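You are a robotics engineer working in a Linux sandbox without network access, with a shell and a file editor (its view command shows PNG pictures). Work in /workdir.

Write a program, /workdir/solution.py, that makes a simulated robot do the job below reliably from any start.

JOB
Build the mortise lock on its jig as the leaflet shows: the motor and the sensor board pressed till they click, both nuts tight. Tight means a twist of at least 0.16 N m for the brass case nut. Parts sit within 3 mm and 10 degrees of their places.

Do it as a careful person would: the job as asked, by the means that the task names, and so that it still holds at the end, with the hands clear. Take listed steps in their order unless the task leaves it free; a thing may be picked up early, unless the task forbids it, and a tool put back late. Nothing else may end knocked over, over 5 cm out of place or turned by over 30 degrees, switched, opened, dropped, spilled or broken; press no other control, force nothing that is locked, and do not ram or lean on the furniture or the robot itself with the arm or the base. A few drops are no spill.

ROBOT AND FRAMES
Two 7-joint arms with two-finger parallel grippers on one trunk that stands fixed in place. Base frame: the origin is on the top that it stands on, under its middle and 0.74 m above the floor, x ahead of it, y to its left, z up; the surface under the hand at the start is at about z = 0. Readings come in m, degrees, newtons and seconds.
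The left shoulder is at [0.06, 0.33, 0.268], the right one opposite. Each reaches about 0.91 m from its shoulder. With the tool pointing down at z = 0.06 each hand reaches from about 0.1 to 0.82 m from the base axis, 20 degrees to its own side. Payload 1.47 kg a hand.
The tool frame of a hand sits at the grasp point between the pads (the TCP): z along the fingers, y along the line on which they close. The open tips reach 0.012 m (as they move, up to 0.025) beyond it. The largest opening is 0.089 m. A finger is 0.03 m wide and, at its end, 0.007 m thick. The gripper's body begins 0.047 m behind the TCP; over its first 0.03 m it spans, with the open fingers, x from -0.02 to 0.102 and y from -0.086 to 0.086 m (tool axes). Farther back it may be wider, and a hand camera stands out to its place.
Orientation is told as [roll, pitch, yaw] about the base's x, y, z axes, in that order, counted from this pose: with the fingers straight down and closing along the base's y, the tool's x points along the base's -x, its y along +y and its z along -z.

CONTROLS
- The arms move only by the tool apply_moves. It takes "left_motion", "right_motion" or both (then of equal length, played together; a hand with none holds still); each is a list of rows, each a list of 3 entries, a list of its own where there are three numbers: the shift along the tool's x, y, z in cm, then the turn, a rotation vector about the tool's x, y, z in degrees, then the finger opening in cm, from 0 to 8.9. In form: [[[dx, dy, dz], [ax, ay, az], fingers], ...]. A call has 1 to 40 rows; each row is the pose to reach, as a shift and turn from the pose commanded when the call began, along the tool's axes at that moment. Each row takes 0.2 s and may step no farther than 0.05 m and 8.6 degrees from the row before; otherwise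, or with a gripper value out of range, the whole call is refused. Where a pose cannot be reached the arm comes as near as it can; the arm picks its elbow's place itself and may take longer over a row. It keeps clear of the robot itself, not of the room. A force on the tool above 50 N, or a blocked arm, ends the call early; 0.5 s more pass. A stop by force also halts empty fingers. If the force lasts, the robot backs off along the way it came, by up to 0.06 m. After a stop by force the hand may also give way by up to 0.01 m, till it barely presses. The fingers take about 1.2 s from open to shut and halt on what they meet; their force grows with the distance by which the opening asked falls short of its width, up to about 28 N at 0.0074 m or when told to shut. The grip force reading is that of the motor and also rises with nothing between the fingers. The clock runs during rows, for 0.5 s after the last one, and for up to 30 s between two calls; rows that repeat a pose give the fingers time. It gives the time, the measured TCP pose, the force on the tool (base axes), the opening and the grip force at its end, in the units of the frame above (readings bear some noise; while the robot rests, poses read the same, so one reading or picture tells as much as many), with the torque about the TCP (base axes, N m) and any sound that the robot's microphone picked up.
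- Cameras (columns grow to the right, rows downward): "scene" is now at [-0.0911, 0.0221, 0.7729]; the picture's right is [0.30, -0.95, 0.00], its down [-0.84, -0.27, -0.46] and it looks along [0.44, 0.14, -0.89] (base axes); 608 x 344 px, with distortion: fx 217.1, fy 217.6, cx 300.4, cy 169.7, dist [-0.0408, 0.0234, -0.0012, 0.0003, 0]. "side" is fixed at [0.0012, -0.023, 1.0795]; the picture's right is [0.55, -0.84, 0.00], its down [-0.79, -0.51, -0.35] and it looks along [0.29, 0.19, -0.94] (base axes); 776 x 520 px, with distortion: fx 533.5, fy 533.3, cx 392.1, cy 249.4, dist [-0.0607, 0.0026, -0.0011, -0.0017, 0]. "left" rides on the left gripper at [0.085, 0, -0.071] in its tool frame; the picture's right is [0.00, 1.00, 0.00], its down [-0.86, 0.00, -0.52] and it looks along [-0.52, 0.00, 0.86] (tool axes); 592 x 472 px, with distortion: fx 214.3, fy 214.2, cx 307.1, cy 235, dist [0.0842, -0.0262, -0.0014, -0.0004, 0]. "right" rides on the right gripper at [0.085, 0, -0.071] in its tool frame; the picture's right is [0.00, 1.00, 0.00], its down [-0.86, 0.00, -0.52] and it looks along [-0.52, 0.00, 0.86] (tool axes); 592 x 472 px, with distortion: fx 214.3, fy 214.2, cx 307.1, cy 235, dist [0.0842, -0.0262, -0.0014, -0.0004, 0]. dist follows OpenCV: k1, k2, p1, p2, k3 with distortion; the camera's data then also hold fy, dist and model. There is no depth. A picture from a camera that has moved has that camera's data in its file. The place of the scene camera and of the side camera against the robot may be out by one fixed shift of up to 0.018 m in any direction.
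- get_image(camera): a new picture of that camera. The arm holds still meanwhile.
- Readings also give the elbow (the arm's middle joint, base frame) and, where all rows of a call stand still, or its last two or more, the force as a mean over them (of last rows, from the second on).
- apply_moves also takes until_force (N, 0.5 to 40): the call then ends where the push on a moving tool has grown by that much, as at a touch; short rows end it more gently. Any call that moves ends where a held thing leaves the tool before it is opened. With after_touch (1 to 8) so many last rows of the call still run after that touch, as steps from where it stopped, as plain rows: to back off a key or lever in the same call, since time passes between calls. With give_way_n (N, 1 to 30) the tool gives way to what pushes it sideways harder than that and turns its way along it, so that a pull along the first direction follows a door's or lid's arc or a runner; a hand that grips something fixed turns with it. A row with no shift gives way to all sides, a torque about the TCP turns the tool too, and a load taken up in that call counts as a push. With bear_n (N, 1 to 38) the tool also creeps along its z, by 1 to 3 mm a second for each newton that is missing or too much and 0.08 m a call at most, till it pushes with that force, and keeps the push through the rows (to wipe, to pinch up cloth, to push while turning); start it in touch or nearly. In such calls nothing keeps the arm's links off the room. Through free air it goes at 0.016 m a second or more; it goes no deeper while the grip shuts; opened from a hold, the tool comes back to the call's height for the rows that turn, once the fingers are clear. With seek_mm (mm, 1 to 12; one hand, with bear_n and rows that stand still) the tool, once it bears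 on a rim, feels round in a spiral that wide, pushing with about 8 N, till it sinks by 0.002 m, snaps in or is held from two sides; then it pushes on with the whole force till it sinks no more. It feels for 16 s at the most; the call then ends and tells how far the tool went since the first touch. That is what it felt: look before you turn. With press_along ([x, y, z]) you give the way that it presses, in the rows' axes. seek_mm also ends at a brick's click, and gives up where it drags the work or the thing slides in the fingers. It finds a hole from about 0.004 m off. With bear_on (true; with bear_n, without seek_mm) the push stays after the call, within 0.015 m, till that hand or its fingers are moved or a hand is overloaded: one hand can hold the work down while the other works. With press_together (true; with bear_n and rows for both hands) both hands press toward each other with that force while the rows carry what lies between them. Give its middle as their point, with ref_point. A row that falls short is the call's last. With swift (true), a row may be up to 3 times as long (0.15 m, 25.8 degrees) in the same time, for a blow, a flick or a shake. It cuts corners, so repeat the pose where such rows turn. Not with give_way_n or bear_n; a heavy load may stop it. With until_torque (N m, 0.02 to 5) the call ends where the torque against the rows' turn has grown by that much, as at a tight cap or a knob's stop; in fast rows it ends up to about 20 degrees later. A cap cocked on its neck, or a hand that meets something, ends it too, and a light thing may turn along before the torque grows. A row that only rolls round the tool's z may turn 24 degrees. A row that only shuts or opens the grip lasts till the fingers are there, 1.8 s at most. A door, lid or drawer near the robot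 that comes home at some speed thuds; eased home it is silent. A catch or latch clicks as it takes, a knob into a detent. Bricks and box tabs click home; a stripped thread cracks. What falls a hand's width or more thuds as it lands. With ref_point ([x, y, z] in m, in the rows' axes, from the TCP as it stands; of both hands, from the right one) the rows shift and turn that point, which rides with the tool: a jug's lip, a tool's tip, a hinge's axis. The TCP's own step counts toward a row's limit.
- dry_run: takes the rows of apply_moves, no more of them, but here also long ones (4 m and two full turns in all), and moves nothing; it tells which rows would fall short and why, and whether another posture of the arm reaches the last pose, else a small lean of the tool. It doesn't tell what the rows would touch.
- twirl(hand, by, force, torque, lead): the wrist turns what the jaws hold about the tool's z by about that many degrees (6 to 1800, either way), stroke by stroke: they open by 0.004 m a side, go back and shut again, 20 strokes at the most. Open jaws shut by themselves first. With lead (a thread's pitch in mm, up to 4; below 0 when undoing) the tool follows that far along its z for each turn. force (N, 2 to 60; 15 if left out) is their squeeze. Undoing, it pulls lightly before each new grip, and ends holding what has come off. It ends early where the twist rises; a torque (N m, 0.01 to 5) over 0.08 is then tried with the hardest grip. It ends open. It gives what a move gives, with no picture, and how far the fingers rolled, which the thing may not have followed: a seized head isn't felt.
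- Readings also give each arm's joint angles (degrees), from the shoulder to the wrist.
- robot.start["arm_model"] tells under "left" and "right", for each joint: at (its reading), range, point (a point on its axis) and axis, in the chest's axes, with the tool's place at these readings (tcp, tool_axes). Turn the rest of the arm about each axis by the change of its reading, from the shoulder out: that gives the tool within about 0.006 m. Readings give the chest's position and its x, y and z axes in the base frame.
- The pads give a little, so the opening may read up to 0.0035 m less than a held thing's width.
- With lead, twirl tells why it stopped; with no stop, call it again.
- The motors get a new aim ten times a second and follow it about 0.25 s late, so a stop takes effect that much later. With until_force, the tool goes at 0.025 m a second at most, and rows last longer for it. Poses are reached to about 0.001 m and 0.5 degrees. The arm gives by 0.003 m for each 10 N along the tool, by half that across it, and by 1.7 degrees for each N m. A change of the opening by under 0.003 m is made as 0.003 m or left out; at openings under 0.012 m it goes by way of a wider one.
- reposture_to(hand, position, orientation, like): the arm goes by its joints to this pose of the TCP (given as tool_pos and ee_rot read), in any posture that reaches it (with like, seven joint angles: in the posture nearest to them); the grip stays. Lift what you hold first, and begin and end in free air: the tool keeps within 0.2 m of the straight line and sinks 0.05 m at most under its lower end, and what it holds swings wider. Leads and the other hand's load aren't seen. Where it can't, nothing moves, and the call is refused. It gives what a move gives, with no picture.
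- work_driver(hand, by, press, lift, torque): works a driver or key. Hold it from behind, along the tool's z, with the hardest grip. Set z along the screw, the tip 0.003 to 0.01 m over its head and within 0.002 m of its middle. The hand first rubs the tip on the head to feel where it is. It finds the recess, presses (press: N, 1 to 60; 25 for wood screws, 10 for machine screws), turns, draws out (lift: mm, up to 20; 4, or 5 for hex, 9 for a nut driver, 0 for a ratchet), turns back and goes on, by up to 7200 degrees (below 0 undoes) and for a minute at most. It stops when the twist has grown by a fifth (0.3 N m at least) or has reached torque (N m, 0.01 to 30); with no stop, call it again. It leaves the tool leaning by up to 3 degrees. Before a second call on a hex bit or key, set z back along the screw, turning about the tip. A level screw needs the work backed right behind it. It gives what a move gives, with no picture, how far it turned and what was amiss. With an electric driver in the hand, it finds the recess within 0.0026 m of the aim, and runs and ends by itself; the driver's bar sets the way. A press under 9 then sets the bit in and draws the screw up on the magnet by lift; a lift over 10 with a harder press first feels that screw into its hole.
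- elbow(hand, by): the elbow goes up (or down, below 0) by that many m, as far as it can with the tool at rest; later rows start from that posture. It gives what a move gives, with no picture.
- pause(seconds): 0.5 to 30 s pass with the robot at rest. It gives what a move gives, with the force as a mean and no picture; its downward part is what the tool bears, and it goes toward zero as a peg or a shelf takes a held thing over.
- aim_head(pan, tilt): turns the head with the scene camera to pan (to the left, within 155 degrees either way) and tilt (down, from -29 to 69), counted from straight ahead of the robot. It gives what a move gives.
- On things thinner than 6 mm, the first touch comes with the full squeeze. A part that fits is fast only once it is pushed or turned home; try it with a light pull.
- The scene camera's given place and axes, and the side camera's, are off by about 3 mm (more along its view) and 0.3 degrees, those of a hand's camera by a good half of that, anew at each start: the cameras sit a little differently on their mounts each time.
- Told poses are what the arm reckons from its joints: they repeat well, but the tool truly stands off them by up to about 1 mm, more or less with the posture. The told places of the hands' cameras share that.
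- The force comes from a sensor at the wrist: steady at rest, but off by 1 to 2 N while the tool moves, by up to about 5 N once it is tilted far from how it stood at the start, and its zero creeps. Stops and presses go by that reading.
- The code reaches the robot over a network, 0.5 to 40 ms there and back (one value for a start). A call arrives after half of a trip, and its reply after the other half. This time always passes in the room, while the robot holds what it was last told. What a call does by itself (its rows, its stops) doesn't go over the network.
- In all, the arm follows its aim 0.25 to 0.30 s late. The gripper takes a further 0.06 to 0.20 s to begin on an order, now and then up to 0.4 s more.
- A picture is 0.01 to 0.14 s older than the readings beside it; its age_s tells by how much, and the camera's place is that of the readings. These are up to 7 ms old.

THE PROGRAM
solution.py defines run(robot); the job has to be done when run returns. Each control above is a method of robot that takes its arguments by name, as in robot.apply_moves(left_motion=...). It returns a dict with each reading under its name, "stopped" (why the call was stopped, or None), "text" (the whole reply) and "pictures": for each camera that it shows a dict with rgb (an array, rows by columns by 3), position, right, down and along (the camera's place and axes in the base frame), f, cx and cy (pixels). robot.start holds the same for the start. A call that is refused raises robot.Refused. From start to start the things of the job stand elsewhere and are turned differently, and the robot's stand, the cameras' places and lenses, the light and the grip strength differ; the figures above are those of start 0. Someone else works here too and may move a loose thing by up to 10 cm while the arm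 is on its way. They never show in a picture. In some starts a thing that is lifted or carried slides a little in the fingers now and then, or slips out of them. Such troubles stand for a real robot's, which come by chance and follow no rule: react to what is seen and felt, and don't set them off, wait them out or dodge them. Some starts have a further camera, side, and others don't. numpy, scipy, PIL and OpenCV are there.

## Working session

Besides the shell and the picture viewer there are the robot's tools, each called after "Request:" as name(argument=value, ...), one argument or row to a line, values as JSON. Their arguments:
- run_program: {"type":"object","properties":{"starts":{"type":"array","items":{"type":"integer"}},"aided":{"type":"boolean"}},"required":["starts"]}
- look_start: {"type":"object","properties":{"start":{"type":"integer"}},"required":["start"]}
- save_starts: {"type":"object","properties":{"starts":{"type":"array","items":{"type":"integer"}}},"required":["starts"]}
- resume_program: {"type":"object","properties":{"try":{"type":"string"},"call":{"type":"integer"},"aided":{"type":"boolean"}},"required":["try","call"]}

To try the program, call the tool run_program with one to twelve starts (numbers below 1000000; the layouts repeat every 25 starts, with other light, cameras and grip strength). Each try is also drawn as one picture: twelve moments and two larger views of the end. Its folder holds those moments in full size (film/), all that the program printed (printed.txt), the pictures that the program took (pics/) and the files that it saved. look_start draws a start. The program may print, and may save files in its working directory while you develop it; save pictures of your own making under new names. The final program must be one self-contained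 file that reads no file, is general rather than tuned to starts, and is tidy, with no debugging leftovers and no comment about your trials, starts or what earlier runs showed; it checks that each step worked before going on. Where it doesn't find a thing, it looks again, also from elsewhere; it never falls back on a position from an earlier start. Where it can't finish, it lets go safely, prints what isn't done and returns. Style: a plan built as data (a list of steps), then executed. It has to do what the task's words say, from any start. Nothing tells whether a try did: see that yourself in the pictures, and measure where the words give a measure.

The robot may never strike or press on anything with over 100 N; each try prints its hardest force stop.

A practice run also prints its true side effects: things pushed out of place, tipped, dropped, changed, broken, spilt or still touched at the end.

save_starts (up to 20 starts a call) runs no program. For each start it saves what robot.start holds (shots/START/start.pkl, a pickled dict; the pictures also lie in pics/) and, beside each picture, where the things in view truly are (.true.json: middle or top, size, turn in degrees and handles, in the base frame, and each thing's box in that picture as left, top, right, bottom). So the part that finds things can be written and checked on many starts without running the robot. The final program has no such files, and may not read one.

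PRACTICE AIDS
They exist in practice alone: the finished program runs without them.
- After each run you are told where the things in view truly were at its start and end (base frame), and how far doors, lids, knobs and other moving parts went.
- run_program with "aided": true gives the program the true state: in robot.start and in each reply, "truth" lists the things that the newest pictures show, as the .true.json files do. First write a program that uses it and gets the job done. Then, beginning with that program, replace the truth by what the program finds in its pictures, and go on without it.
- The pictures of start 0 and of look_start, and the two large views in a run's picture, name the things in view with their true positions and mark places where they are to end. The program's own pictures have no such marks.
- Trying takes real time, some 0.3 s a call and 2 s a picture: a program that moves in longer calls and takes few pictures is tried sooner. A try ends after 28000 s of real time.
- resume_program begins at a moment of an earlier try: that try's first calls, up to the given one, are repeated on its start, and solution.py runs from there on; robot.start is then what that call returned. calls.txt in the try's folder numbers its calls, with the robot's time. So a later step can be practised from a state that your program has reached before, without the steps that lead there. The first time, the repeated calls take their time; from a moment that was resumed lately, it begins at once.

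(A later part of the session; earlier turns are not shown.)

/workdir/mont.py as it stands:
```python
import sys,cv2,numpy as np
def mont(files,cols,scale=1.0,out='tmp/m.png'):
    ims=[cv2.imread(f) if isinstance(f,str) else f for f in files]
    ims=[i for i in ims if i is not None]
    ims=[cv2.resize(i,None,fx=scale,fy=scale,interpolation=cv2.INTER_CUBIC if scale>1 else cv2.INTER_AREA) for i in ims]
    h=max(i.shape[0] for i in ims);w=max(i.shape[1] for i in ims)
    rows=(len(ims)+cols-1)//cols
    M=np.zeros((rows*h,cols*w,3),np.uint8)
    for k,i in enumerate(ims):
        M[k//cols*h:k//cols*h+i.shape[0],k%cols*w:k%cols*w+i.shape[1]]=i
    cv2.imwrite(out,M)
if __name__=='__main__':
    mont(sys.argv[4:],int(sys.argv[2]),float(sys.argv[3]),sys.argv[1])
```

```bash
cd /workdir; cat runs/059_start124/printed.txt | head -60; ls runs/059_start124; ls runs/059_start124/pics | head -50; cat build.py; cat dev.py
```

```text
The spring is fitted, at attempt 1.
The latch bolt is fitted, at attempt 1.
The dead bolt is fitted, at attempt 2.
The follower is fitted, at attempt 1.
The brass tumbler is fitted, at attempt 1.
The blue tumbler is fitted, at attempt 1.
The copper tumbler is fitted, at attempt 1.
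The sensor board is fitted, at attempt 1.
The motor is fitted, at attempt 1.
The black gear is fitted, at attempt 1.
The white gear is fitted, at attempt 1.
The sleeve is fitted, at attempt 3.
The sleeve is fitted, at attempt 1.
Setback: there is no free way for the left hand.
The cover is fitted, at attempt 2.
The nut is fitted, at attempt 1.
The nut is fitted, at attempt 1.
Setback: the bar is not rightly between the fingers.
Setback: the bar is not rightly between the fingers.
Setback: the bar is not rightly between the fingers.
Setback: the bar is not rightly between the fingers.
Setback: the bar is not rightly between the fingers.
Setback: the bar is not rightly between the fingers.
Setback: the bar is not rightly between the fingers.
Setback: the bar is not rightly between the fingers.
Setback: the bar is not rightly between the fingers.
Setback: the bar is not rightly between the fingers.
Setback: the bar is not rightly between the fingers.
Setback: the bar is not rightly between the fingers.
Setback: the bar is not rightly between the fingers.
Setback: the bar is not rightly between the fingers.
Setback: the bar is not rightly between the fingers.
Setback: the bar is not rightly between the fingers.
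Setback: the bar is not rightly between the fingers.
Setback: the bar is not rightly between the fingers.
Setback: the bar is not rightly between the fingers.
Setback: the bar is not rightly between the fingers.
Setback: the bar is not rightly between the fingers.
Setback: the bar is not rightly between the fingers.
Setback: the bar is not rightly between the fingers.
Setback: the bar is not rightly between the fingers.
Stopped because the bar is not rightly between the fingers. Not fitted: bar.
calls.txt
film
film.png
pics
printed.txt
solution.py
000_left.json
000_left.png
000_right.json
000_right.png
000_scene.json
000_scene.png
000_side.json
000_side.png
008_right.json
008_right.png
013_right.json
013_right.png
016_right.json
016_right.png
019_right.json
019_right.png
024_right.json
024_right.png
028_right.json
028_right.png
031_right.json
031_right.png
037_left.json
037_left.png
040_left.json
040_left.png
045_left.json
045_left.png
049_left.json
049_left.png
054_left.json
054_left.png
059_left.json
059_left.png
062_left.json
062_left.png
065_left.json
065_left.png
069_left.json
069_left.png
072_left.json
072_left.png
077_left.json
077_left.png
082_left.json
082_left.png
087_left.json
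087_left.png
096_right.json
096_right.png
import sys,glob,re
src=''.join(open(f).read() for f in sorted(glob.glob('/workdir/src/*.py')))
if sys.argv[1]=='final':
    src=re.sub(r'^ *trace\(.*\)\n','',src,flags=re.M)
else:
    kw=dict(a.split('=') for a in sys.argv[2:])
    src+=f"\nRESUME={kw.get('resume')!r}\nSTOP={kw.get('stop',99)}\nHOOK={kw.get('hook')!r}\n"+open('/workdir/exp/devtrace.py').read()
compile(src,'solution.py','exec');open('/workdir/solution.py','w').write(src);print(len(src.splitlines()),'lines')
import glob,pickle
for f in sorted(glob.glob('/workdir/src/*.py')): exec(compile(open(f).read(),f,'exec'))
from mont import mont
JIG=SHAPES['jig']
TR=[]
def trace(*a): TR.append(a)
np.set_printoptions(precision=2,suppress=True,linewidth=200)
def draw(view,shape,T,scale=3,pad=25,sites=True,roi=None,size=None):
    C=inv(view.pose)@T
    s=Sites(view,shape,C,2.0,spacing=3.0)
    uv=view.project(apply(C,shape.points))
    x0,y0=np.maximum(uv.min(0)-pad,0).astype(int);x1,y1=np.minimum(uv.max(0)+pad,[view.width,view.height]).astype(int)
    if roi: x0,y0,x1,y1=roi
    if size: scale=size/max(x1-x0,y1-y0,1)
    if x1-x0<2 or y1-y0<2: return np.zeros((10,10,3),np.uint8)
    im=cv2.resize(view.rgb[y0:y1,x0:x1,::-1].astype(np.uint8),None,fx=scale,fy=scale,interpolation=cv2.INTER_CUBIC)
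    if sites:
        for p in s.uv:
            q=(p-[x0,y0]+0.5)*scale-0.5
            cv2.circle(im,(int(q[0]*16),int(q[1]*16)),16,(255,0,255),-1,cv2.LINE_AA,4)
    return im
def static_mask(rgbs):
    sd=np.std(np.array(rgbs,np.float32),0).mean(2); mean=np.mean(rgbs,(0,3))
    m=(np.max(rgbs,(0,3))<95); m[405:]=1
    m=cv2.dilate(cv2.morphologyEx(m.astype(np.uint8),cv2.MORPH_CLOSE,np.ones((25,25))),np.ones((9,9)))
    return (1-m).astype(np.uint8)
def model_fit(build,params,views,T0,poseprior,fixed=(),sig=1.5,iters=(5,3,2,2,2),perview=(0.15,0.05),verbose=True):
    """joint fit of model parameters, object pose and small per-view corrections"""
    names=[k for k in params if k not in fixed];P=dict(params);T=T0.copy();nv=len(views);D=np.zeros((nv,6));Tt=np.zeros(6)
    for width in iters:
        shape=Shape(build(P));n=len(names)+6+6*nv
        dV=[(np.concatenate([p.points for p in build({**P,k:P[k]+0.02})])-shape.points) for k in names]
        Js=[];S=[]
        for vi,v in enumerate(views):
            C=twist(D[vi])@inv(v.pose)@T
            s=Sites(v,shape,C,width);S.append(s);J=np.zeros((len(s.t),n))
            for k,dv in enumerate(dV):
                dp=dv[shape.i[s.edge]]*(1-s.t[:,None])+dv[shape.j[s.edge]]*s.t[:,None]
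                if np.any(dp): J[:,k]=((v.project(apply(C,s.points+dp))-s.uv)*s.normal).sum(1)/0.02
            for k,d in enumerate(0.02*np.eye(6)):
                J[:,len(names)+k]=s.shift(C@twist(d))/0.02
                J[:,len(names)+6+6*vi+k]=s.shift(twist(d)@C)/0.02
            Js.append(J)
        J=np.concatenate(Js);off=np.concatenate([s.offset for s in S]);st=np.concatenate([s.strength for s in S]);ln=np.concatenate([s.length for s in S])
        prior=np.r_[[sig]*len(names),np.maximum(poseprior,1e-3),([perview[0]]*3+[perview[1]]*3)*nv]
        cur=np.r_[[P[k]-params[k] for k in names],Tt,D.ravel()];x=np.zeros(n)
        for sigma in np.geomspace(width/2,0.55,8):
            miss=off-(J@x)[:,None];like=st*np.exp(-0.5*(miss/sigma)**2);share=like/(like.sum(1,keepdims=True)+0.25);w=ln/5/sigma**2
            H=(J.T*w*share.sum(1))@J+np.diag(prior**-2.)
            x=x+np.linalg.solve(H,J.T@(w*(share*miss).sum(1))-(x+cur)/prior**2)
        for k,nm in enumerate(names):P[nm]+=x[k]
        T=T@twist(x[len(names):len(names)+6]);Tt+=x[len(names):len(names)+6];D+=x[len(names)+6:].reshape(nv,6)
    sd=np.sqrt(np.diag(np.linalg.inv(H)))
    match=(st*np.exp(-0.5*(miss/0.7)**2)).max(1)@ln/ln.sum()
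    if verbose:
        print('match',round(match,3),'pose',untwist(T))
        print(', '.join(f'{k}={P[k]:.2f}'+(f'(±{sd[i]:.1f})' if sd[i]>0.12 else '') for i,k in enumerate(names)))
    return P,T,D
```

```bash
cd /workdir; cat src/f_*.py; cat src/e_*.py; cat exp/devtrace.py; cat tmp/off.py
```

```text
# ---------------------------------------------------------------- the plan

@dataclass
class Grip:
    """A family of ways to hold a part, in the part's frame; the first of each list is the best."""
    width: float
    tips: tuple                 # heights of the fingertips
    shifts: tuple = (0,)        # places along the fingers' width
    turns: tuple = (90,)        # 90 closes along the part's x, 0 along its y
    centre: tuple = (0, 0)
    squares: bool = True        # whether the pads turn the part square to themselves

    def tools(self):
        """Each tool pose with a cost for its rank."""
        ranked = itertools.product(enumerate(self.tips), enumerate(self.shifts), enumerate(self.turns), (0, 180))
        for (i, tips), (j, shift), (k, turn), flip in ranked:
            place = pose(*self.centre, 0, turn) @ pose(shift, 0, tips + tip_reach(self.width), flip)
            yield 0.5 * i + 0.15 * j + 0.15 * k, place @ DOWN


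def pinch(points, shift, tips):
    """Where pads of a given place and depth meet some points: cost, middle and width; None if they can't hold."""
    depth = np.minimum(tips - points[:, 2], 15.2 - np.abs(points[:, 0] - shift))
    if depth.max() < 2:
        return None
    sides = points[depth > -1, 1].min(), points[depth > -1, 1].max()
    width = sides[1] - sides[0]
    for least in (2, 0.5):
        spots = [(depth >= least) & (np.abs(points[:, 1] - side) < 0.5) for side in sides]
        if spots[0].any() and spots[1].any() and 6 < width < WIDEST - 12:
            askew = cdist(*(points[spot][:, ::2] for spot in spots)).min()
            bite = min(depth[spot].max() for spot in spots)
            lever = norm(np.mean([points[spot, ::2].mean(0) for spot in spots], 0))
            # Pads that barely meet the part, or don't face each other across it, may only turn it.
            doubt = 8 + askew / 3 if least < 2 or askew > 1.5 + 0.1 * width else 0
            return 0.3 * max(6 - bite, 0) + lever / 15 + width / 40 + doubt, np.mean(sides), width
    return None


def pinches(part, phase):
    """Grips on a part as it lies: cost, tool pose in the part's frame, and width; the phase shifts their grid."""
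    shape, found = part.shape, []
    turns, leans, shifts = (np.arange(*grid) + grid[2] * share
                            for grid, share in zip(((0, 180, 15), (0, 360, 15), (-40, 41, 5)), phase))
    axes = [(pose(yaw=turn), 0.5 * bool(part.period and turn % 90)) for turn in turns]
    for (axis, skew), lean in itertools.product(axes + [(twist([0, 0, 0, 90, 0, 0]), 0)], leans):
        frame = pose(*shape.centre) @ axis @ twist([0, 0, 0, 0, lean, 0])
        ahead, aside, down, height = (part.pose @ frame)[2] * [1, 1, -1, 1]
        if down < 0.35 or abs(aside) > 0.55:
            continue
        points = apply(inv(frame), shape.facets[0])
        awkward = skew + np.degrees(np.arccos(min(down, 1))) / 25 + 3 * abs(aside)
        for shift in shifts:
            top = points[np.abs(points[:, 0] - shift) < 13, 2].min(initial=99)
            table = (height + shift * ahead - 15.2 * abs(ahead) - 0.4) / down
            for tips in {min(top + bite, table) for bite in (3.4, 6.5, 13, 22)}:
                if hold := pinch(points, shift, tips):
                    cost, middle, width = hold
                    tool = frame @ pose(shift, middle, tips - tip_reach(width))
                    found += [(cost + awkward, tool @ pose(yaw=flip), width) for flip in (0, 180)]
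    return found


def best_rest(part, tool, width):
    """The most upright rest that a hand with this grip can bring a part to: cost, rest, and pose for letting go."""
    shape, tips = part.shape, np.arange(-48, 49, 12)
    poses = shape.rests[:, None] @ np.array([tool @ twist([0, 0, 0, 0, tip, 0]) @ inv(tool) for tip in tips])
    poses[..., :3, 3] = -poses[..., :3, :3] @ shape.centre
    poses[..., 2, 3] = -(poses[..., 2, :3] @ shape.points.T).min(2)
    # A part that is let go tipped settles on its rest, as long as its centre sinks all the way there.
    heights, settles = poses[..., 2, :3] @ shape.centre + poses[..., 2, 3], np.tile(tips == 0, (len(poses), 1))
    for side in (1, -1):
        rising = np.logical_and.accumulate(np.diff(heights[:, 4::side]) > 0.05, axis=1)
        settles[:, 4 + side::side][:, :3] = rising[:, 1:]
    tools, hand = (poses @ tool)[..., 2, :], hand_skin(width + 5)
    leans = np.degrees(np.arccos(np.clip(-tools[..., 2], -1, 1)))
    fit, drops = settles & (leans < 66), np.full(leans.shape, np.inf)
    drops[fit] = np.maximum((2 * hand[:, 3] - tools[fit, :3] @ hand[:, :3].T).max(1) - tools[fit, 3], 0)
    costs = np.where(drops < 4, part.rest_tilts[:, None] / 10 + leans / 25 + drops / 2 + np.abs(tips) / 15, np.inf)
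    best = np.unravel_index(costs.argmin(), costs.shape)
    return costs[best], shape.rests[best[0]], pose(z=min(drops[best], 4)) @ poses[best]


@dataclass
class Step:
    """One part and its seat in the jig's frame."""
    part: str
    seat: tuple
    grip: Grip
    drop: float = 0.0           # how far over its seat it is let go, where the fingers can't follow
    rolls: bool = False         # whether that fall may set it rocking
    shy: float = None           # down to this height it keeps a little off the faceplate
    finish: str = 'place'       # place, press or screw
    proud: float = 2.3          # how far over its seat it may come to rest before that


ROUND = (0, 3, -3, 6, -6)
HUB = Grip(13.8, (11,), ROUND, squares=False)
SLEEVE = Grip(12.9, (10, 13), ROUND, squares=False)
NUT = Grip(23.6, (12.5,), squares=False)
NUT_TORQUE = 0.24               # N m; half as much again as the job asks for
STROKE = 60.0                   # how far a part is raked at a time

PLAN = [
    Step('spring', (-70, -28.3, 0), Grip(10.8, (2.2,), (4, 6)), drop=3.6, rolls=True),
    Step('latch bolt', (-70, 17.2, 0), Grip(24, (6,), (14, 12)), shy=15),
    Step('dead bolt', (4, 4.05, 0), Grip(33.8, (6,), (27.5, 25)), shy=19.2),
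    Step('follower', (*RING, 0), Grip(24.4, (7, 12.5), (3, 0, 6), (0, 15, -15), squares=False)),
    Step('brass tumbler', (4, -5, 4), Grip(21.6, (-1.2,), (-14.5, -12)), drop=1.6),
    Step('blue tumbler', (4, -5, 8), Grip(21.6, (-1.2,), (-14.5,)), drop=1.6),
    Step('copper tumbler', (4, -5, 12), Grip(25.9, (-1.2,), (-14,), centre=(-2.15, 0)), drop=1.6),
    Step('sensor board', (46, 40.5, 0), Grip(25.2, (7.8,), (-7.9,), centre=(0.3, 0)), shy=14, finish='press', proud=3),
    Step('motor', (79, -7.8, 0), Grip(20, (6.5,), (-12, -14, -10)), finish='press', proud=3),
    Step('black gear', (*SMALL_PIN, 0), HUB, proud=5),
    Step('white gear', (*LARGE_PIN, 0), HUB, proud=5),
    Step('sleeve', (*POSTS[0], 0), SLEEVE, proud=5),
    Step('sleeve', (*POSTS[1], 0), SLEEVE, proud=5),
    Step('cover', (0, 0, 4.3), Grip(25.5, (20.3,), (0, 3, -3), centre=(4, -1)), shy=18),
    Step('nut', (*POSTS[0], 22.8), NUT, finish='screw', proud=8.5),
    Step('nut', (*POSTS[1], 22.8), NUT, finish='screw', proud=8.5),
    Step('bar', (*RING, 0), Grip(8, (48,)), proud=10),
]


def inventory():
    """All that is searched for."""
    on_tray = ('white', 'mat')
    return ([Thing('jig', levels=(-5,), foot=FLOOR), Thing('tray', 180, (6,)), Thing('cover'),
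             Thing('large carton', 180, (4, 102), ground=(), tall=True),
             Thing('small carton', 180, (4, 81), ground=(), tall=True),
             Thing('leaflet', 360, (4,), tall=True)]
            + [Thing(f'{metal} tumbler', 360, (2,), 16, on_tray, 'pedestal') for metal in ('brass', 'blue', 'copper')]
            + [Thing('bar', 90, (42,), 8, on_tray, 'socket', roll=180), Thing('spring', 180, (6,), roll=7.5),
               Thing('latch bolt', 360, (6,)), Thing('dead bolt', 360, (6,)), Thing('follower', 360, (14,)),
               Thing('sensor board'), Thing('motor'), Thing('black gear', 0), Thing('white gear', 0),
               Thing('sleeve', 0, roll=180), Thing('sleeve', 0, roll=180), Thing('nut', 0), Thing('nut', 0)])


# Where each hand looks over the table from: distance and bearing from its column, and yaw against the bearing.
STATIONS = {
    'right': ((330, 65, 180), (440, 55, 270), (440, 27, 270), (440, 2, 270), (400, 0, 180), (240, 10, 180),
              (250, 48, 180)),
    'left': ((250, 70, 180), (430, 55, 180), (440, 33, 90), (490, 14, 30), (410, -38, 90), (440, -15, 180),
             (440, 11, 180), (240, 35, 180), (230, -5, 180), (240, -45, 180)),
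}
LOOKOUTS = (220.0, 205.0, 250.0)
PARKED = {'left': hand_pose(200, 620, 300, -115), 'right': hand_pose(330, -400, 250, 165)}


# ---------------------------------------------------------------- the hands and their moves

DOWN = np.diag([-1.0, 1.0, -1.0, 1.0])
SHUT, WIDEST = 2.5, 88.0
COLUMNS = {'right': np.array([60.0, -330.0]), 'left': np.array([60.0, 330.0])}


def hand_pose(x, y, z, yaw, lean=(0.0, 0.0)):
    """A tool pose with the fingers down; at yaw 0 they close along y and the camera is toward -x."""
    return twist([x, y, z, *lean, 0.0]) @ pose(yaw=yaw) @ DOWN


def split(tool):
    """The position, yaw and lean that make up a tool pose."""
    up = -tool[:3, 2]
    axis = np.array([-up[1], up[0]])
    lean = axis / max(norm(axis), 1e-9) * np.degrees(np.arctan2(norm(axis), up[2]))
    return tool[:3, 3].copy(), yaw_of(twist([0, 0, 0, *-lean, 0]) @ tool @ DOWN), lean


def raised(tool, rise):
    """The tool drawn back along its fingers until it stands that much higher."""
    return tool @ pose(z=rise / tool[2, 2])


def aloft(tool, height):
    """The tool drawn back a little and then lifted, until it stands at least that high."""
    back = raised(tool, np.clip(height - tool[2, 3], 0, -50 * tool[2, 2]))
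    return pose(z=max(height - back[2, 3], 0)) @ back


def likeness(tool, others, span):
    """How many of some poses are about the same as a tool pose, each counted from 0 to 1."""
    return sum(max(1 - norm(untwist(inv(tool) @ T) * [1, 1, 1, 0.5, 0.5, 0.5]) / span, 0) for T in others)


def tip_reach(opening):
    """How far the fingertips reach beyond the TCP."""
    return np.sqrt(55.0 ** 2 - (opening / 2 - 9) ** 2) - 30


def skin(corners, step, margin):
    """Points on the faces of a convex solid, each with the margin that it needs."""
    return level(thinned(np.r_[corners, surface(corners, step)[:, :3]], step), margin)


@functools.cache
def skin_of(shape):
    """Points on the faces of the box around a shape."""
    return skin(box(*np.c_[shape.low, shape.high].ravel()), 6, 0)[:, :3]


# The hand's solids in the tool's axes, with a spacing and a margin; a finger's are counted from its tip's inner edge.
FINGER = ((box(-15.2, 15.2, 0, 7, -12, 0), 2.6, 0), (box(-15.2, 15.2, 0, 7, -40, -12), 5, 0),
          (box(-8, 8, 7, 14.1, -40, -7), 3.5, 0),
          (np.r_[box(-15, 15, 0, 17, -70, -38), box(-8, 8, 30, 53, -75, -61)], 6, 1))
PALM = ((np.r_[level(rounded(-21, 30, -44, 44, 15), -47), level(rounded(-25, 33, -54, 54, 15), -57),
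               level(rounded(-28, 34, -54, 54, 16), -80), level(rounded(-38, 38, -45, 45, 35), -150)], 10, 2),
        (box(-58, -30, -17, 17, -119, -81), 10, 2), (prism(disc(0, 0, 48, 12), -300, -150), 20, 5),
        (slab([(85, -97), (72, -78), (94, -66), (107, -86)], 12.5), 8, 2),
        (slab([(37, -126), (37, -114), (80, -81), (85, -91)], 5), 10, 2))
FINGER_SKIN, PALM_SKIN = (np.concatenate([skin(*solid) for solid in solids]) for solids in (FINGER, PALM))
FINGER_PIECES = [Piece(corners) for corners, _, _ in FINGER]
# Points on the hand, and how far the robot keeps each from the columns' axes.
GUARDS = np.array([[0, 30, -30, 121], [0, -30, -30, 121], [0, 30, -60, 128], [0, -30, -60, 128],
                   [0, 0, -250, 177], [85, 0, -90, 98]], float)


def finger_poses(opening):
    return [pose(yaw=side) @ pose(0, opening / 2, tip_reach(opening)) for side in (0, 180)]


def hand_skin(opening):
    fingers = [level(apply(T, FINGER_SKIN[:, :3]), FINGER_SKIN[:, 3]) for T in finger_poses(opening)]
    return np.concatenate(fingers + [PALM_SKIN])


class Setback(Exception):
    """Something didn't go as planned; the step can be tried anew."""


class NoWay(Setback):
    """A hand can't get to a pose, and hasn't set out for it."""


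class Arm:
    """One arm with its gripper and camera."""

    def __init__(self, robot, side):
        self.robot, self.side, self.base = robot, side, COLUMNS[side]
        self.home = hand_pose(*self.at(330, 0), 330, 180)
        self.mount = np.eye(4)          # the camera's measured pose against its told one
        self.calibrated = False
        self.held = self.hold = None    # the part in the fingers and its pose in the tool's frame
        self.width = 0.0                # the part's width between the pads
        self.heard = ''
        self.shortfalls = []            # poses that it has lately failed to get to
        self.read(robot.start)
        self.aim, self.gap = self.tool, WIDEST

    def read(self, reply):
        turn = np.eye(4)
        turn[:3, :3] = Rotation.from_euler('xyz', reply[f'{self.side}_ee_rot'], degrees=True).as_matrix()
        self.tool = pose(*1000 * np.array(reply[f'{self.side}_tool_pos'])) @ turn @ DOWN
        self.opening = 1000 * reply[f'{self.side}_opening']
        self.force = np.array(reply[f'{self.side}_ft_force'])
        self.joints = reply[f'{self.side}_joint angles']
        self.reply = reply
        self.heard += reply.get('heard') or ''
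        return reply

    def polar(self, point):
        """A point's distance and bearing from the arm's column."""
        offset = point[:2] - self.base
        return norm(offset), np.degrees(np.arctan2(offset[1], offset[0]))

    def wrist(self, tool):
        """A pose's yaw against its bearing; the wrist can't turn through 0."""
        return (split(tool)[1] - self.polar(tool[:3, 3])[1]) % 360

    def strain(self, tool):
        """A cost for how hard a pose is to reach."""
        distance, wrist = self.polar(tool[:3, 3])[0], self.wrist(tool)
        end, guards = min(wrist, 360 - wrist), apply(tool, GUARDS[:, :3])[:, :2]
        spare = (cdist(list(COLUMNS.values()), guards) - GUARDS[:, 3]).min()
        if distance > 800 or end < 8 or spare < -10:
            return np.inf
        joint = apply(tool, [0, 0, -270])
        stretch = np.hypot(self.polar(joint)[0] - 76, joint[2] - 268)       # from the shoulder to the wrist
        return (distance / 400 + max(45 - end, 0) / 15 + max(260 - distance, 0) * max(100 - end, 0) / 2000
                + max(12 - spare, 0) / 5 + max(self.polar(apply(tool, [0, 0, -400]))[0] - 700, 0) / 25
                + max(150 - stretch, 0) / 5 + 4 * likeness(tool, self.shortfalls, 80))

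    @property
    def span(self):
        return self.width if self.held else self.gap

    def at(self, distance, bearing):
        return self.base + distance * np.array([np.cos(np.radians(bearing)), np.sin(np.radians(bearing))])

    def route(self, start, goal, step=40.0, turn=8.0):
        """Poses from start to goal: round the column if the way is long, and within the wrist's range."""
< truncated lines 294-307 >
...n poses

    def course(self, stops, step=40.0, turn=8.0):
        return [T for a, b in zip([self.aim] + stops, stops) for T in self.route(a, b, step, turn)]

    def rows(self, poses):
        moves = [untwist(inv(self.aim) @ T) for T in poses]
        for before, move in zip(moves, moves[1:]):
            if norm(move[3:] - before[3:]) > 180:
                move[3:] *= 1 - 360 / norm(move[3:])
        return {f'{self.side}_motion': [[(m[:3] / 10).tolist(), m[3:].tolist(), self.gap / 10] for m in moves]}

    def reaches(self, stops):
        poses = self.course(stops, 100, 30)
        answer = self.robot.dry_run(**self.rows(poses[::-1][::len(poses) // 41 + 1][::-1]))['text']
        trace('dry', self.side, answer)
        return 'short' not in answer

    def play(self, poses, **guard):
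        """Runs through the poses and tells whether a guard ended the move."""
        for first in range(0, len(poses), 40):
            batch = poses[first:first + 40]
            stopped = self.read(self.robot.apply_moves(**self.rows(batch), **guard))['stopped']
            miss = untwist(inv(batch[-1]) @ self.tool)
            off = norm(miss[:3]) > 5 or norm(miss[3:]) > 3
            if guard and stopped:
                self.aim = min(self.course(batch, 0.25), key=lambda T: norm((T - self.tool)[:3, 3]))
            else:
                self.aim = self.tool if stopped or off else batch[-1] @ twist(0.3 * miss)
            trace('play', self, len(batch), guard, stopped, miss)
            if self.held and not max(self.width - 4, SHUT) < self.opening < self.width + 4:
                raise Setback(f'the {self.held.name} slipped in the fingers')
            if guard and stopped:
                return True
            if off:
                self.shortfalls.append(batch[-1])
            if stopped or (off and not guard):
                raise Setback(f'the {self.side} arm did not get through: {stopped or "it fell short"}')
        return False

    def go(self, *stops, step=40.0):
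        poses = self.course(list(stops), step)
        self.play(poses + poses[-1:])

    def feel(self, *stops, step=1.5, force=4.0):
        """Creeps along the stops and tells whether something was touched on the way."""
        return self.play(self.course(list(stops), step), until_force=force)

    def push(self, depth):
        """Aims deeper into what the hand touches, so that the arm's spring presses on it, and eases any side load."""
        goal = pose(*self.force[:2] / 8, -depth) @ self.aim
        poses = self.course([goal], 1.5)
        stopped = self.read(self.robot.apply_moves(**self.rows(poses + poses[-1:])))['stopped']
        self.aim = self.tool if stopped else goal
        trace('play', self, len(poses), 'push', stopped, untwist(inv(goal) @ self.tool))

    def set_gap(self, gap):
        gap = min(gap, WIDEST)
        if gap != self.gap:
            self.gap = gap
            self.read(self.robot.apply_moves(**self.rows([self.aim])))

    def twirl(self, by, **how):
        """Turns what is between the fingers, which end open; tells why that stopped, if it did."""
        stopped = self.read(self.robot.twirl(hand=self.side, by=by, **how))['stopped']
        self.aim, self.gap = self.tool, self.opening
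        return stopped

    def lift_elbow(self):
        self.read(self.robot.elbow(hand=self.side, by=0.3))

    @property
    def wound_up(self):
        """Tells whether the upper arm or the wrist has turned over, which costs much of the arm's range."""
        return max(abs(self.joints[2]), abs(self.joints[4])) > 90 or self.joints[5] < 0

    def reposture(self):
        """Goes home by the joints, into the plain posture."""
        turn = Rotation.from_matrix((self.home @ DOWN)[:3, :3]).as_euler('xyz', degrees=True)
        self.read(self.robot.reposture_to(hand=self.side, position=(self.home[:3, 3] / 1000).tolist(),
                                          orientation=turn.tolist(), like=[0, 0, 0, 120, 0, 75, 0]))
        self.aim = self.tool
        trace('note', 'repostured', self.joints, self.reply['stopped'])

    def picture(self):
        view = View(self.robot.get_image(camera=self.side)['pictures'][self.side])
        view.arm, view.tool, view.pose = self, self.tool, view.told @ self.mount
        view.free[int(view.centre[1] + 0.73 * view.focal[1]):] = 0
        for finger in finger_poses(self.width if self.held else self.opening):
            cover_up(view, view.free, FINGER_PIECES, self.tool @ finger, 1 if self.calibrated else 5)
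        trace('picture', view)
        return view


# ---- development only
import time as _time, pickle as _pickle, os as _os
np.set_printoptions(precision=2, suppress=True, linewidth=220)
_log = open('trace.txt', 'w'); _S = dict(calls=0, pics=0, crops=[], step='survey', truth={}, n=0, t=0)
_NAME={'brass latch bolt':'latch bolt','red bolt spring':'spring','bronze follower':'follower','steel dead bolt':'dead bolt','brass tumbler plate':'brass tumbler','blue tumbler plate':'blue tumbler','copper tumbler plate':'copper tumbler','large white gear':'white gear','small black gear':'black gear','yellow spacer sleeve':'sleeve','mortise case cover':'cover','square handle bar':'bar','brass case nut':'nut','worm drive motor':'motor','bolt sensor board':'sensor board'}
class _Robot:
    def __init__(s, r): s._r = r; s.start = r.start; s.Refused = r.Refused
    def __getattr__(s, k):
        f = getattr(s._r, k)
        def call(**kw):
            d = f(**kw); _S['calls'] += 1
            if 't' in d: _S['t'] = d['t']
            if d.get('truth'): _S['truth'] = d['truth']
            extra = {a: b for a, b in d.items() if a not in s.start and a not in ('truth',) and 'mean force' not in a and 'stopped in row' not in a and 'joints allow' not in a and 'out of reach' not in a}
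            if extra and k not in ('get_image', 'dry_run'): _p('   extra', k, str(extra)[:300])
            return d
        return call
def _p(*a): print(f"[{_S['calls']} {_S['t']:.0f}s]", *a, file=_log, flush=True)
def _u(T): u = untwist(T); return np.r_[u[:3], tilt_of(T), yaw_of(T)]
def _h(T): p, y, l = split(T); return np.r_[p, y, norm(l)]
def _crop(view, shape, T, text, size=260, pad=14):
    C = inv(view.pose) @ T; s = Sites(view, shape, C, 2.0, spacing=3.0); uv = view.project(apply(C, shape.points))
    x0, y0 = np.clip(uv.min(0) - pad, 0, [view.width - 8, view.height - 8]).astype(int); x1, y1 = np.clip(uv.max(0) + pad, [x0 + 8, y0 + 8], [view.width, view.height]).astype(int)
    k = size / max(x1 - x0, y1 - y0); im = cv2.resize(view.rgb[y0:y1, x0:x1, ::-1].astype(np.uint8), None, fx=k, fy=k, interpolation=cv2.INTER_CUBIC)
    for p in s.uv:
        q = (p - [x0, y0] + 0.5) * k - 0.5; cv2.circle(im, (int(q[0] * 16), int(q[1] * 16)), 10, (255, 0, 255), -1, cv2.LINE_AA, 4)
    out = np.zeros((size + 2, size + 2, 3), np.uint8); out[:im.shape[0], :im.shape[1]] = im
    cv2.putText(out, f'{view.index} {text}', (3, 12), 0, 0.4, (0, 255, 255), 1, cv2.LINE_AA); _S['crops'].append(out)
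def _flush():
    c = _S['crops']
    if c:
        c += [c[0] * 0] * (-len(c) % 7); cv2.imwrite(f"fit_{_S['n']:02d}_{_S['step'].replace(' ', '_')}.jpg", np.vstack([np.hstack(c[i:i + 7]) for i in range(0, len(c), 7)]), [1, 92])
    _S['crops'] = []; _S['n'] += 1
def _true(name, T):
    best = None
    for t in _S['truth']:
        if _NAME.get(t['name']) == name:
            sh = SHAPES[name]; c = apply(T, (sh.low + sh.high) / 2); e = np.r_[c - 1000 * np.array(t['centre']), wrap(yaw_of(T) - t['yaw']), t['tilt']]
            if best is None or norm(e[:2]) < norm(best[:2]): best = e
    return '' if best is None else f'err {best}'
_views = []
def trace(kind, *a):
    if kind == 'picture':
        v = a[0]; _S['pics'] += 1; v.index = _S['pics']; _S['last'] = _S.get('last', [])[-2:] + [v]
        _views.append(dict(index=v.index, side=v.arm.side, tool=v.tool, told=v.told, mount=v.arm.mount, span=v.arm.span, opening=v.arm.opening, held=v.arm.held and v.arm.held.name, hold=v.arm.hold, focal=v.focal, centre=v.centre, dist=v.dist, truth=_S['truth'], step=_S['step']))
        _pickle.dump(_views, open('views.pkl', 'wb'))
    elif kind == 'play':
        arm, n, guard, stopped, miss = a
        if stopped or norm(miss[:3]) > 1.5 or _os.environ.get('ALL') or True: _p('  play', arm.side, n, guard or '', (stopped or '')[:110].replace(": the force on the tool changed by as much as was asked; the commanded pose now lies on the row's line", ' TOUCH')[:90], _h(arm.tool), 'miss', miss[[0, 1, 2, 5]], 'F', arm.force, f'w {arm.opening:.1f}')
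    elif kind == 'dry':
        if 'short' in a[1]: _p('  dry', a[1][:200].replace('\n', ' '))
    elif kind == 'candidate': _p('   cand', a[0], np.array(a[1:4]), a[4][[0, 1, 5]])
    elif kind in ('found', 'refound', 'hunted'): _p(kind, a[0].name, a[1].worth and (round(float(a[1].worth), 3), round(float(a[1].match), 2), _u(a[1].pose)))
    elif kind == 'calibrated': _p(kind, a[0].side, a[1].x[6:], round(a[1].match, 2), untwist(a[2]))
    elif kind == 'see':
        part, views, fit = a
        if fit.pose is None: return _p('see', part.name, 'NOTHING')
        _p('see', part.name, f'm {fit.match:.2f} c {tint(views, part.shape, fit.pose):.2f}', _u(fit.pose), 'd', fit.x, _true(part.name, fit.pose))
        for v in views: _crop(v, part.shape, fit.pose, 'see')
    elif kind == 'held':
        arm, v, fit, start = a
        if start is None: _p('held', f'm {fit.match:.2f} n {fit.length:.0f}', fit.x, _true(arm.held.name, v.tool @ fit.pose)); _crop(v, arm.held.shape, v.tool @ fit.pose, 'held', pad=30)
    elif kind == 'slid': _p('slid?', f'{a[1].match:.2f} -> {a[2].match:.2f} px {a[3]:.1f}', a[2].x)
    elif kind == 'vacant':
        _p('vacant', len(a[1]), f'taken {a[2]:.2f}'); im = a[0].rgb[:, :, ::-1].astype(np.uint8).copy()
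        for p in a[1][::5]: cv2.circle(im, (int(p[0]), int(p[1])), 0, (255, 0, 255))
        _S['crops'].append(im[110:372, 170:432])
    elif kind == 'guess': _S.setdefault('guesses', []).append(a)
    elif kind == 'examined':
        part, place, fit = a; g = sorted(_S.pop('guesses', []), key=lambda o: -o[1].worth)
        _p('examined', part.name, place, f'worth {fit.worth:.2f}', *(() if fit.pose is None else (f'm {fit.match:.2f} s {g[0][2]:.2f} c {g[0][3]:.2f} sh {g[0][4]:.2f} su {g[0][5]:.2f}', _u(part.righted(fit.pose)), _true(part.name, part.righted(fit.pose)), 'TRUE', [(1000 * np.array(t['centre']), t['tilt']) for t in _S['truth'] if _NAME.get(t['name']) == part.name], 'next', [round(float(o[1].worth), 2) for o in g if not part.alike(o[1].pose, fit.pose, 4, 15)][:2])))
        for v in _S['last'][-3:] if fit.pose is not None else (): _crop(v, part.shape, fit.pose, 'hunt', pad=30)
    elif kind == 'laid': _p('laid', f'early {a[1]:.1f}', _u(a[0].held.righted(a[0].tool @ a[0].hold)), 'hand', _h(a[0].tool))
    elif kind == 'jig':
        shape, views, fit = a; _p('jig', f'm {fit.match:.2f}', untwist(fit.pose)); _crop(views[-1], shape, fit.pose, 'jig')
    elif kind == 'way':
        way, here, there = a; _p('way', way.arm.side, f'cost {way.cost:.2f} open {way.opening:.1f}', _h(here), _h(there))
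    elif kind == 'gripped': _p('gripped', f'{a[0].opening:.1f} of {a[1]}', a[0].force, a[0].reply[a[0].side + '_grip_force'])
    elif kind == 'lowered': _p('lowered', a[2], a[3] - np.r_[a[1].seat, 0, 0, 0], a[0].force)
    elif kind == 'check':
        step, part, views, fit, u = a; _p('check', part.name, f'm {fit.match:.2f}', u - np.r_[step.seat, 0, 0, 0], _true(part.name, fit.pose))
        for v in views: _crop(v, part.shape, fit.pose, 'check', pad=30)
    elif kind == 'step':
        job, step, attempt = a; _flush(); _S['step'] = step.part; _p('=====', PLAN.index(step), step.part, attempt, f'cpu {_time.process_time():.0f}')
        r = job.robot; job.robot = None
        for arm in job.arms: arm.robot = None
        state = dict(calls=_S['calls'], pics=_S['pics'], index=PLAN.index(step), job={k: v for k, v in job.__dict__.items() if k not in ('things', 'fixed', 'jig', 'tray', 'fitted', 'arms', 'working', 'part', 'step', 'troubles')}, fixed=[t.__dict__ for t in job.fixed], things=[t.__dict__ for t in job.things], fitted={job.things.index(t): T for t, T in job.fitted.items()}, arms=[{k: v for k, v in arm.__dict__.items() if k != 'held'} for arm in job.arms], held=[arm.held and job.things.index(arm.held) for arm in job.arms], working=job.working and job.arms.index(job.working))
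        _pickle.dump(state, open(f"state_{_S['calls']:04d}.pkl", 'wb')); job.robot = r
        for arm in job.arms: arm.robot = r
    else: _p(kind, *[str(x).replace('\n', ' | ') for x in a])
_run = run
if HOOK: exec(open(HOOK).read())
def run(robot):
    robot = _Robot(robot)
    try:
        if RESUME:
            st = _pickle.load(open(RESUME, 'rb')); job = Job(robot); _S['calls'] = st['calls']
            job.__dict__.update({k: v for k, v in st['job'].items() if k != 'robot'})
            job.fixed = [Thing(d['name'], pose=d['pose'], tall=d['tall']) for d in st['fixed']]
            order = []
            for d in st['things']:
                t = next(t for t in job.things if t.name == d['name'] and t not in order); order.append(t); t.__dict__.update({k: d[k] for k in ('pose', 'foot', 'last')})
            for arm, d in zip(job.arms, st['arms']): arm.__dict__.update({k: v for k, v in d.items() if k != 'robot'})
            job.fitted = {order[i]: T for i, T in st['fitted'].items()}; job.working = None if st['working'] is None else job.arms[st['working']]
            if 'hook' in globals(): hook(job)
            for step in PLAN[st['index']:STOP]: job.build(step)
            job.withdraw()
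        else:
            del PLAN[STOP:]; _run(robot)
    except Exception:
        import traceback; _p(traceback.format_exc()); print(traceback.format_exc()[-600:])
    _flush(); import resource; _p('end', f'cpu {_time.process_time():.0f} mem {resource.getrusage(0).ru_maxrss >> 10}')
exec(open('/workdir/dev.py').read().split('def draw')[0])
class Stub:
    Refused = KeyError
    start = pickle.load(open(sorted(glob.glob('/workdir/shots/*/start.pkl'))[0], 'rb'))
    def dry_run(s, **k): return {'text': 'ok'}
def load(path):
    st = pickle.load(open(path, 'rb')); job = Job(Stub())
    job.__dict__.update({k: v for k, v in st['job'].items() if k != 'robot'})
    job.fixed = [Thing(d['name'], pose=d['pose'], tall=d['tall']) for d in st['fixed']]
    order = []
    for d in st['things']:
        t = next(t for t in job.things if t.name == d['name'] and t not in order); order.append(t); t.__dict__.update({k: d[k] for k in ('pose', 'foot', 'last')})
    for arm, d in zip(job.arms, st['arms']): arm.__dict__.update({k: v for k, v in d.items() if k != 'robot'})
    job.fitted = {order[i]: T for i, T in st['fitted'].items()}; job.working = None if st['working'] is None else job.arms[st['working']]
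    job.step = PLAN[st['index']]; job.part = job.loose(job.step.part)
    return job
def H(T): p, y, l = split(T); return np.r_[p, y, norm(l)]
```

```bash
cd /workdir; head -90 runs/059_start124/calls.txt | cut -c1-160; sed -n 755,800p runs/059_start124/calls.txt | cut -c1-200
```

```text
1 1.0 s apply_moves
2 2.0 s apply_moves
3 5.8 s apply_moves
4 5.8 s dry_run
5 9.6 s apply_moves
6 10.6 s elbow
7 10.6 s get_image
8 10.7 s dry_run
9 13.7 s apply_moves
10 14.5 s elbow
11 14.6 s get_image
12 14.6 s dry_run
13 16.6 s apply_moves
14 16.6 s get_image
15 16.7 s dry_run
16 18.6 s apply_moves
17 18.6 s get_image
18 18.7 s dry_run
19 21.9 s apply_moves
20 22.7 s elbow
21 22.8 s get_image
22 22.8 s dry_run
23 24.6 s apply_moves
24 24.6 s get_image
25 24.7 s dry_run
26 26.4 s apply_moves
27 26.5 s get_image
28 26.6 s dry_run
29 28.9 s apply_moves
30 29.0 s dry_run
31 30.3 s apply_moves
32 30.4 s get_image
33 30.4 s dry_run
34 32.5 s apply_moves
35 32.6 s get_image
36 32.6 s dry_run
37 36.4 s apply_moves
38 37.3 s elbow
39 37.3 s get_image
40 37.3 s dry_run
41 40.1 s apply_moves
42 41.0 s elbow
43 41.0 s get_image
44 41.1 s dry_run
45 44.3 s apply_moves
46 45.1 s elbow
47 45.2 s get_image
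48 45.2 s dry_run
49 49.0 s apply_moves
50 49.9 s elbow
51 49.9 s get_image
52 50.0 s dry_run
53 51.7 s apply_moves
54 51.8 s get_image
55 51.8 s dry_run
56 54.1 s apply_moves
57 54.2 s get_image
58 54.3 s dry_run
59 56.4 s apply_moves
60 56.5 s get_image
61 56.5 s dry_run
62 58.5 s apply_moves
63 58.5 s get_image
64 71.7 s dry_run
65 74.4 s apply_moves
66 75.3 s elbow
67 75.3 s get_image
68 75.4 s dry_run
69 78.6 s apply_moves
70 79.4 s elbow
71 79.5 s get_image
72 79.6 s dry_run
73 82.7 s apply_moves
74 83.9 s elbow
75 83.9 s get_image
76 84.5 s dry_run
77 88.2 s apply_moves
78 89.8 s elbow
79 89.8 s dry_run
80 94.8 s apply_moves
81 95.7 s elbow
82 95.7 s get_image
83 95.8 s dry_run
84 99.0 s apply_moves
85 100.0 s elbow
86 100.0 s get_image
87 100.1 s dry_run
88 103.3 s apply_moves
89 104.3 s elbow
90 104.3 s get_image
755 1039.0 s apply_moves
756 1106.0 s twirl
757 1109.0 s apply_moves
758 1170.7 s twirl
759 1173.7 s apply_moves
760 1232.8 s twirl
761 1234.2 s apply_moves
762 1235.2 s apply_moves
763 1236.3 s apply_moves
764 1236.4 s dry_run
765 1237.4 s apply_moves
766 1237.4 s get_image
767 1237.7 s dry_run
768 1238.8 s apply_moves
769 1238.9 s get_image
770 1239.1 s dry_run
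771 1244.9 s apply_moves
772 1246.1 s elbow
773 1246.1 s get_image
774 1246.3 s dry_run
775 1249.0 s apply_moves
776 1249.0 s get_image
777 1249.2 s dry_run
778 1253.0 s apply_moves
779 1253.9 s elbow
780 1253.9 s get_image
781 1254.0 s dry_run
782 1256.8 s apply_moves
783 1257.7 s elbow
784 1257.7 s get_image
785 1257.9 s dry_run
786 1261.8 s apply_moves
787 1262.7 s elbow
788 1262.7 s get_image
789 1262.9 s dry_run
790 1266.8 s apply_moves
791 1267.6 s elbow
792 1267.7 s get_image
793 1267.8 s dry_run
794 1269.7 s apply_moves
795 1269.7 s get_image
796 1269.9 s dry_run
797 1272.0 s apply_moves
798 1272.1 s get_image
799 1272.2 s dry_run
800 1274.2 s apply_moves
```

```bash
cd /workdir; cp -r src tmp/src_058; python build.py dev stop=0; cat tr.sh
```

```text
2228 lines
#!/bin/bash
# usage: tr.sh RUN [from-pattern] [lines] [all]
f=$(ls -d /workdir/runs/$1 /workdir/runs/$1* 2>/dev/null|head -1)/trace.txt
awk -v p="${2:-=====}" '$0~p{f=1} f' $f | if [ -z "$4" ]; then grep -v " cand \|found\|play" ; else grep -v " cand \|found"; fi | awk '!(/ dry / && prev) {print} {prev=/ dry /}' | sed 's/  */ /g; s/np.float64//g; s/array//g' | cut -c1-${W:-190} | head -${3:-60}
```

Request:
run_program(
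  starts=[124],
)

```text
start 124: the program ran to its end; ended at 124 s after 95 calls; force stops 0; side effects: none; picture: runs/060_start124/film.png
truly, at the start (base frame, m): brass latch bolt middle [0.486, 0.587, 0.009], turned 65.0 degrees; red bolt spring middle [0.421, 0.637, 0.006], turned -113.0 degrees; bronze follower middle [0.473, 0.48, 0.01], turned -87.0 degrees; steel dead bolt middle [0.426, 0.196, 0.009], turned 105.0 degrees; brass tumbler plate middle [0.328, 0.344, 0.018], turned -92.0 degrees; blue tumbler plate middle [0.329, 0.396, 0.018], turned -92.0 degrees; copper tumbler plate middle [0.331, 0.448, 0.018], turned -92.0 degrees; large white gear middle [0.32, -0.033, 0.008], turned -154.0 degrees; small black gear middle [0.248, -0.151, 0.008], turned -145.0 degrees; yellow spacer sleeve middle [0.167, 0.211, 0.01], turned 126.0 degrees; mortise case cover middle [0.508, -0.127, 0.014], turned -167.0 degrees; square handle bar middle [0.353, 0.571, 0.04], turned -92.0 degrees; brass case nut middle [0.326, -0.097, 0.009], turned 48.0 degrees; brass case nut middle [0.191, 0.006, 0.009], turned -139.0 degrees; worm drive motor middle [0.445, 0.087, 0.008], turned 77.0 degrees; bolt sensor board middle [0.215, -0.249, 0.008], turned 104.0 degrees
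truly, at the end (base frame, m): brass latch bolt middle [0.486, 0.587, 0.009], turned 65.0 degrees; bronze follower middle [0.473, 0.48, 0.01], turned -87.0 degrees; steel dead bolt middle [0.426, 0.196, 0.009], turned 105.0 degrees; brass tumbler plate middle [0.328, 0.344, 0.018], turned -92.0 degrees; blue tumbler plate middle [0.329, 0.396, 0.018], turned -92.0 degrees; copper tumbler plate middle [0.331, 0.448, 0.018], turned -92.0 degrees; large white gear middle [0.32, -0.033, 0.008], turned -154.0 degrees; small black gear middle [0.248, -0.151, 0.008], turned -145.0 degrees; yellow spacer sleeve middle [0.167, 0.211, 0.01], turned 126.0 degrees; yellow spacer sleeve middle [0.119, 0.417, 0.01], turned 88.0 degrees; mortise case cover middle [0.508, -0.127, 0.014], turned -167.0 degrees; square handle bar middle [0.353, 0.571, 0.04], turned -92.0 degrees; brass case nut middle [0.326, -0.097, 0.009], turned 48.0 degrees; brass case nut middle [0.191, 0.006, 0.009], turned -139.0 degrees; worm drive motor middle [0.445, 0.087, 0.008], turned 77.0 degrees; bolt sensor board middle [0.215, -0.249, 0.008], turned 104.0 degrees
```

```bash
cd /workdir; grep -v "play\|dry" runs/060_start124/trace.txt | grep "found\|cand bar\|calib\|cand tray" | cut -c1-170
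```

```text
[63 58s] found jig (0.031, 0.37, array([307.99, 168.9 ,  15.  ,   0.  , -90.09]))
[63 58s]    cand tray [0.6  0.42 0.76] [332.26 456.43  88.28]
[63 58s] found tray (0.079, 0.42, array([332.26, 456.43,  -0.  ,   0.  ,  88.28]))
[63 58s] found cover (0.158, 0.46, array([ 505.07, -126.6 ,    0.  ,    0.  , -167.27]))
[63 58s] found large carton (0.153, 0.45, array([647.65, 601.15,  -0.  ,   0.  , -92.32]))
[63 58s] found small carton (0.106, 0.38, array([ 651.38, -298.29,    0.  ,    0.  ,  -85.84]))
[63 58s] found leaflet (0.143, 0.49, array([616.62, 188.98,  -0.  ,   0.  , -88.47]))
[75 81s] calibrated left [-0.75 -2.17 -3.96 -0.1  -0.04  0.18] 0.74 [304.26 169.21  15.     0.09   0.37 -90.17]
[90 101s] calibrated right [-1.78 -1.22 -1.32 -0.07  0.03 -0.05] 0.71 [303.59 169.26  15.    -0.11   0.19 -89.93]
[90 101s]    cand tray [0.51 0.4  0.77] [330.1  454.28  88.29]
[90 101s]    cand tray [0.51 0.4  0.77] [330.11 454.28  88.3 ]
[90 101s]    cand tray [0.3  0.35 0.61] [328.93 364.91  88.31]
[90 101s]    cand tray [0.3  0.25 0.55] [752.96 265.86  90.88]
[90 101s] found tray (0.064, 0.4, array([330.1 , 454.28,  -0.  ,   0.  ,  88.29]))
[90 101s] found cover (0.365, 0.68, array([ 507.5 , -127.9 ,    0.  ,    0.  , -167.29]))
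[90 101s] found large carton (0.159, 0.47, array([643.58, 599.51,  -0.  ,   0.  , -92.08]))
[90 101s] found small carton (0.222, 0.56, array([ 650.07, -300.01,    0.  ,    0.  ,  -85.92]))
[90 101s] found leaflet (0.318, 0.73, array([614.18, 187.67,   0.  ,   0.  , -88.16]))
[90 101s]    cand bar [0.5  0.55 0.19] [351.63 572.89  87.26]
[90 101s]    cand bar [0.5  0.27 0.  ] [307.19 338.48 -92.6 ]
[90 101s]    cand bar [0.34 0.55 0.19] [351.63 572.91  87.12]
[90 101s]    cand bar [0.32 0.56 0.18] [351.61 572.89  -2.43]
[90 101s] found nut (0.499, 0.76, array([189.79,   5.45,   0.  ,   0.  ,  -0.  ]))
[90 101s] found nut (0.488, 0.78, array([325.76, -97.61,   0.  ,   0.  ,   0.  ]))
[90 101s] found white gear (0.443, 0.68, array([319.62, -32.88,   0.  ,   0.  ,   0.  ]))
[90 101s] found follower (0.396, 0.67, array([473.63, 466.84,  -0.  ,   0.  , -87.78]))
[90 101s] found sensor board (0.346, 0.73, array([ 214.39, -250.31,   -0.  ,    0.  ,  103.69]))
[90 101s] found black gear (0.269, 0.68, array([ 246.92, -151.57,    0.  ,    0.  ,    0.  ]))
[90 101s] found brass tumbler (0.26, 0.54, array([327.74, 343.08,  16.  ,   0.  , -91.42]))
[90 101s] found latch bolt (0.244, 0.63, array([486.36, 588.23,   0.  ,   0.  ,  64.87]))
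[90 101s] found copper tumbler (0.228, 0.51, array([330.75, 449.1 ,  16.  ,   0.  , -91.92]))
[90 101s] found blue tumbler (0.213, 0.51, array([329.34, 396.27,  16.  ,   0.  , -91.9 ]))
[90 101s] found motor (0.204, 0.61, array([445.97,  86.3 ,  -0.  ,   0.  ,  76.42]))
[90 101s] found spring (0.187, 0.63, array([420.81, 638.23,  -0.  ,   0.  ,  68.17]))
[90 101s] found dead bolt (0.186, 0.55, array([427.99, 197.9 ,   0.  ,   0.  , 105.18]))
[90 101s] found sleeve (0.167, 0.79, array([116.86, 420.26,   0.  ,   0.  ,  -0.  ]))
[90 101s] found sleeve (0.115, 0.61, array([166.86, 210.46,  -0.  ,   0.  ,   0.  ]))
[90 101s] found bar 0.0
```

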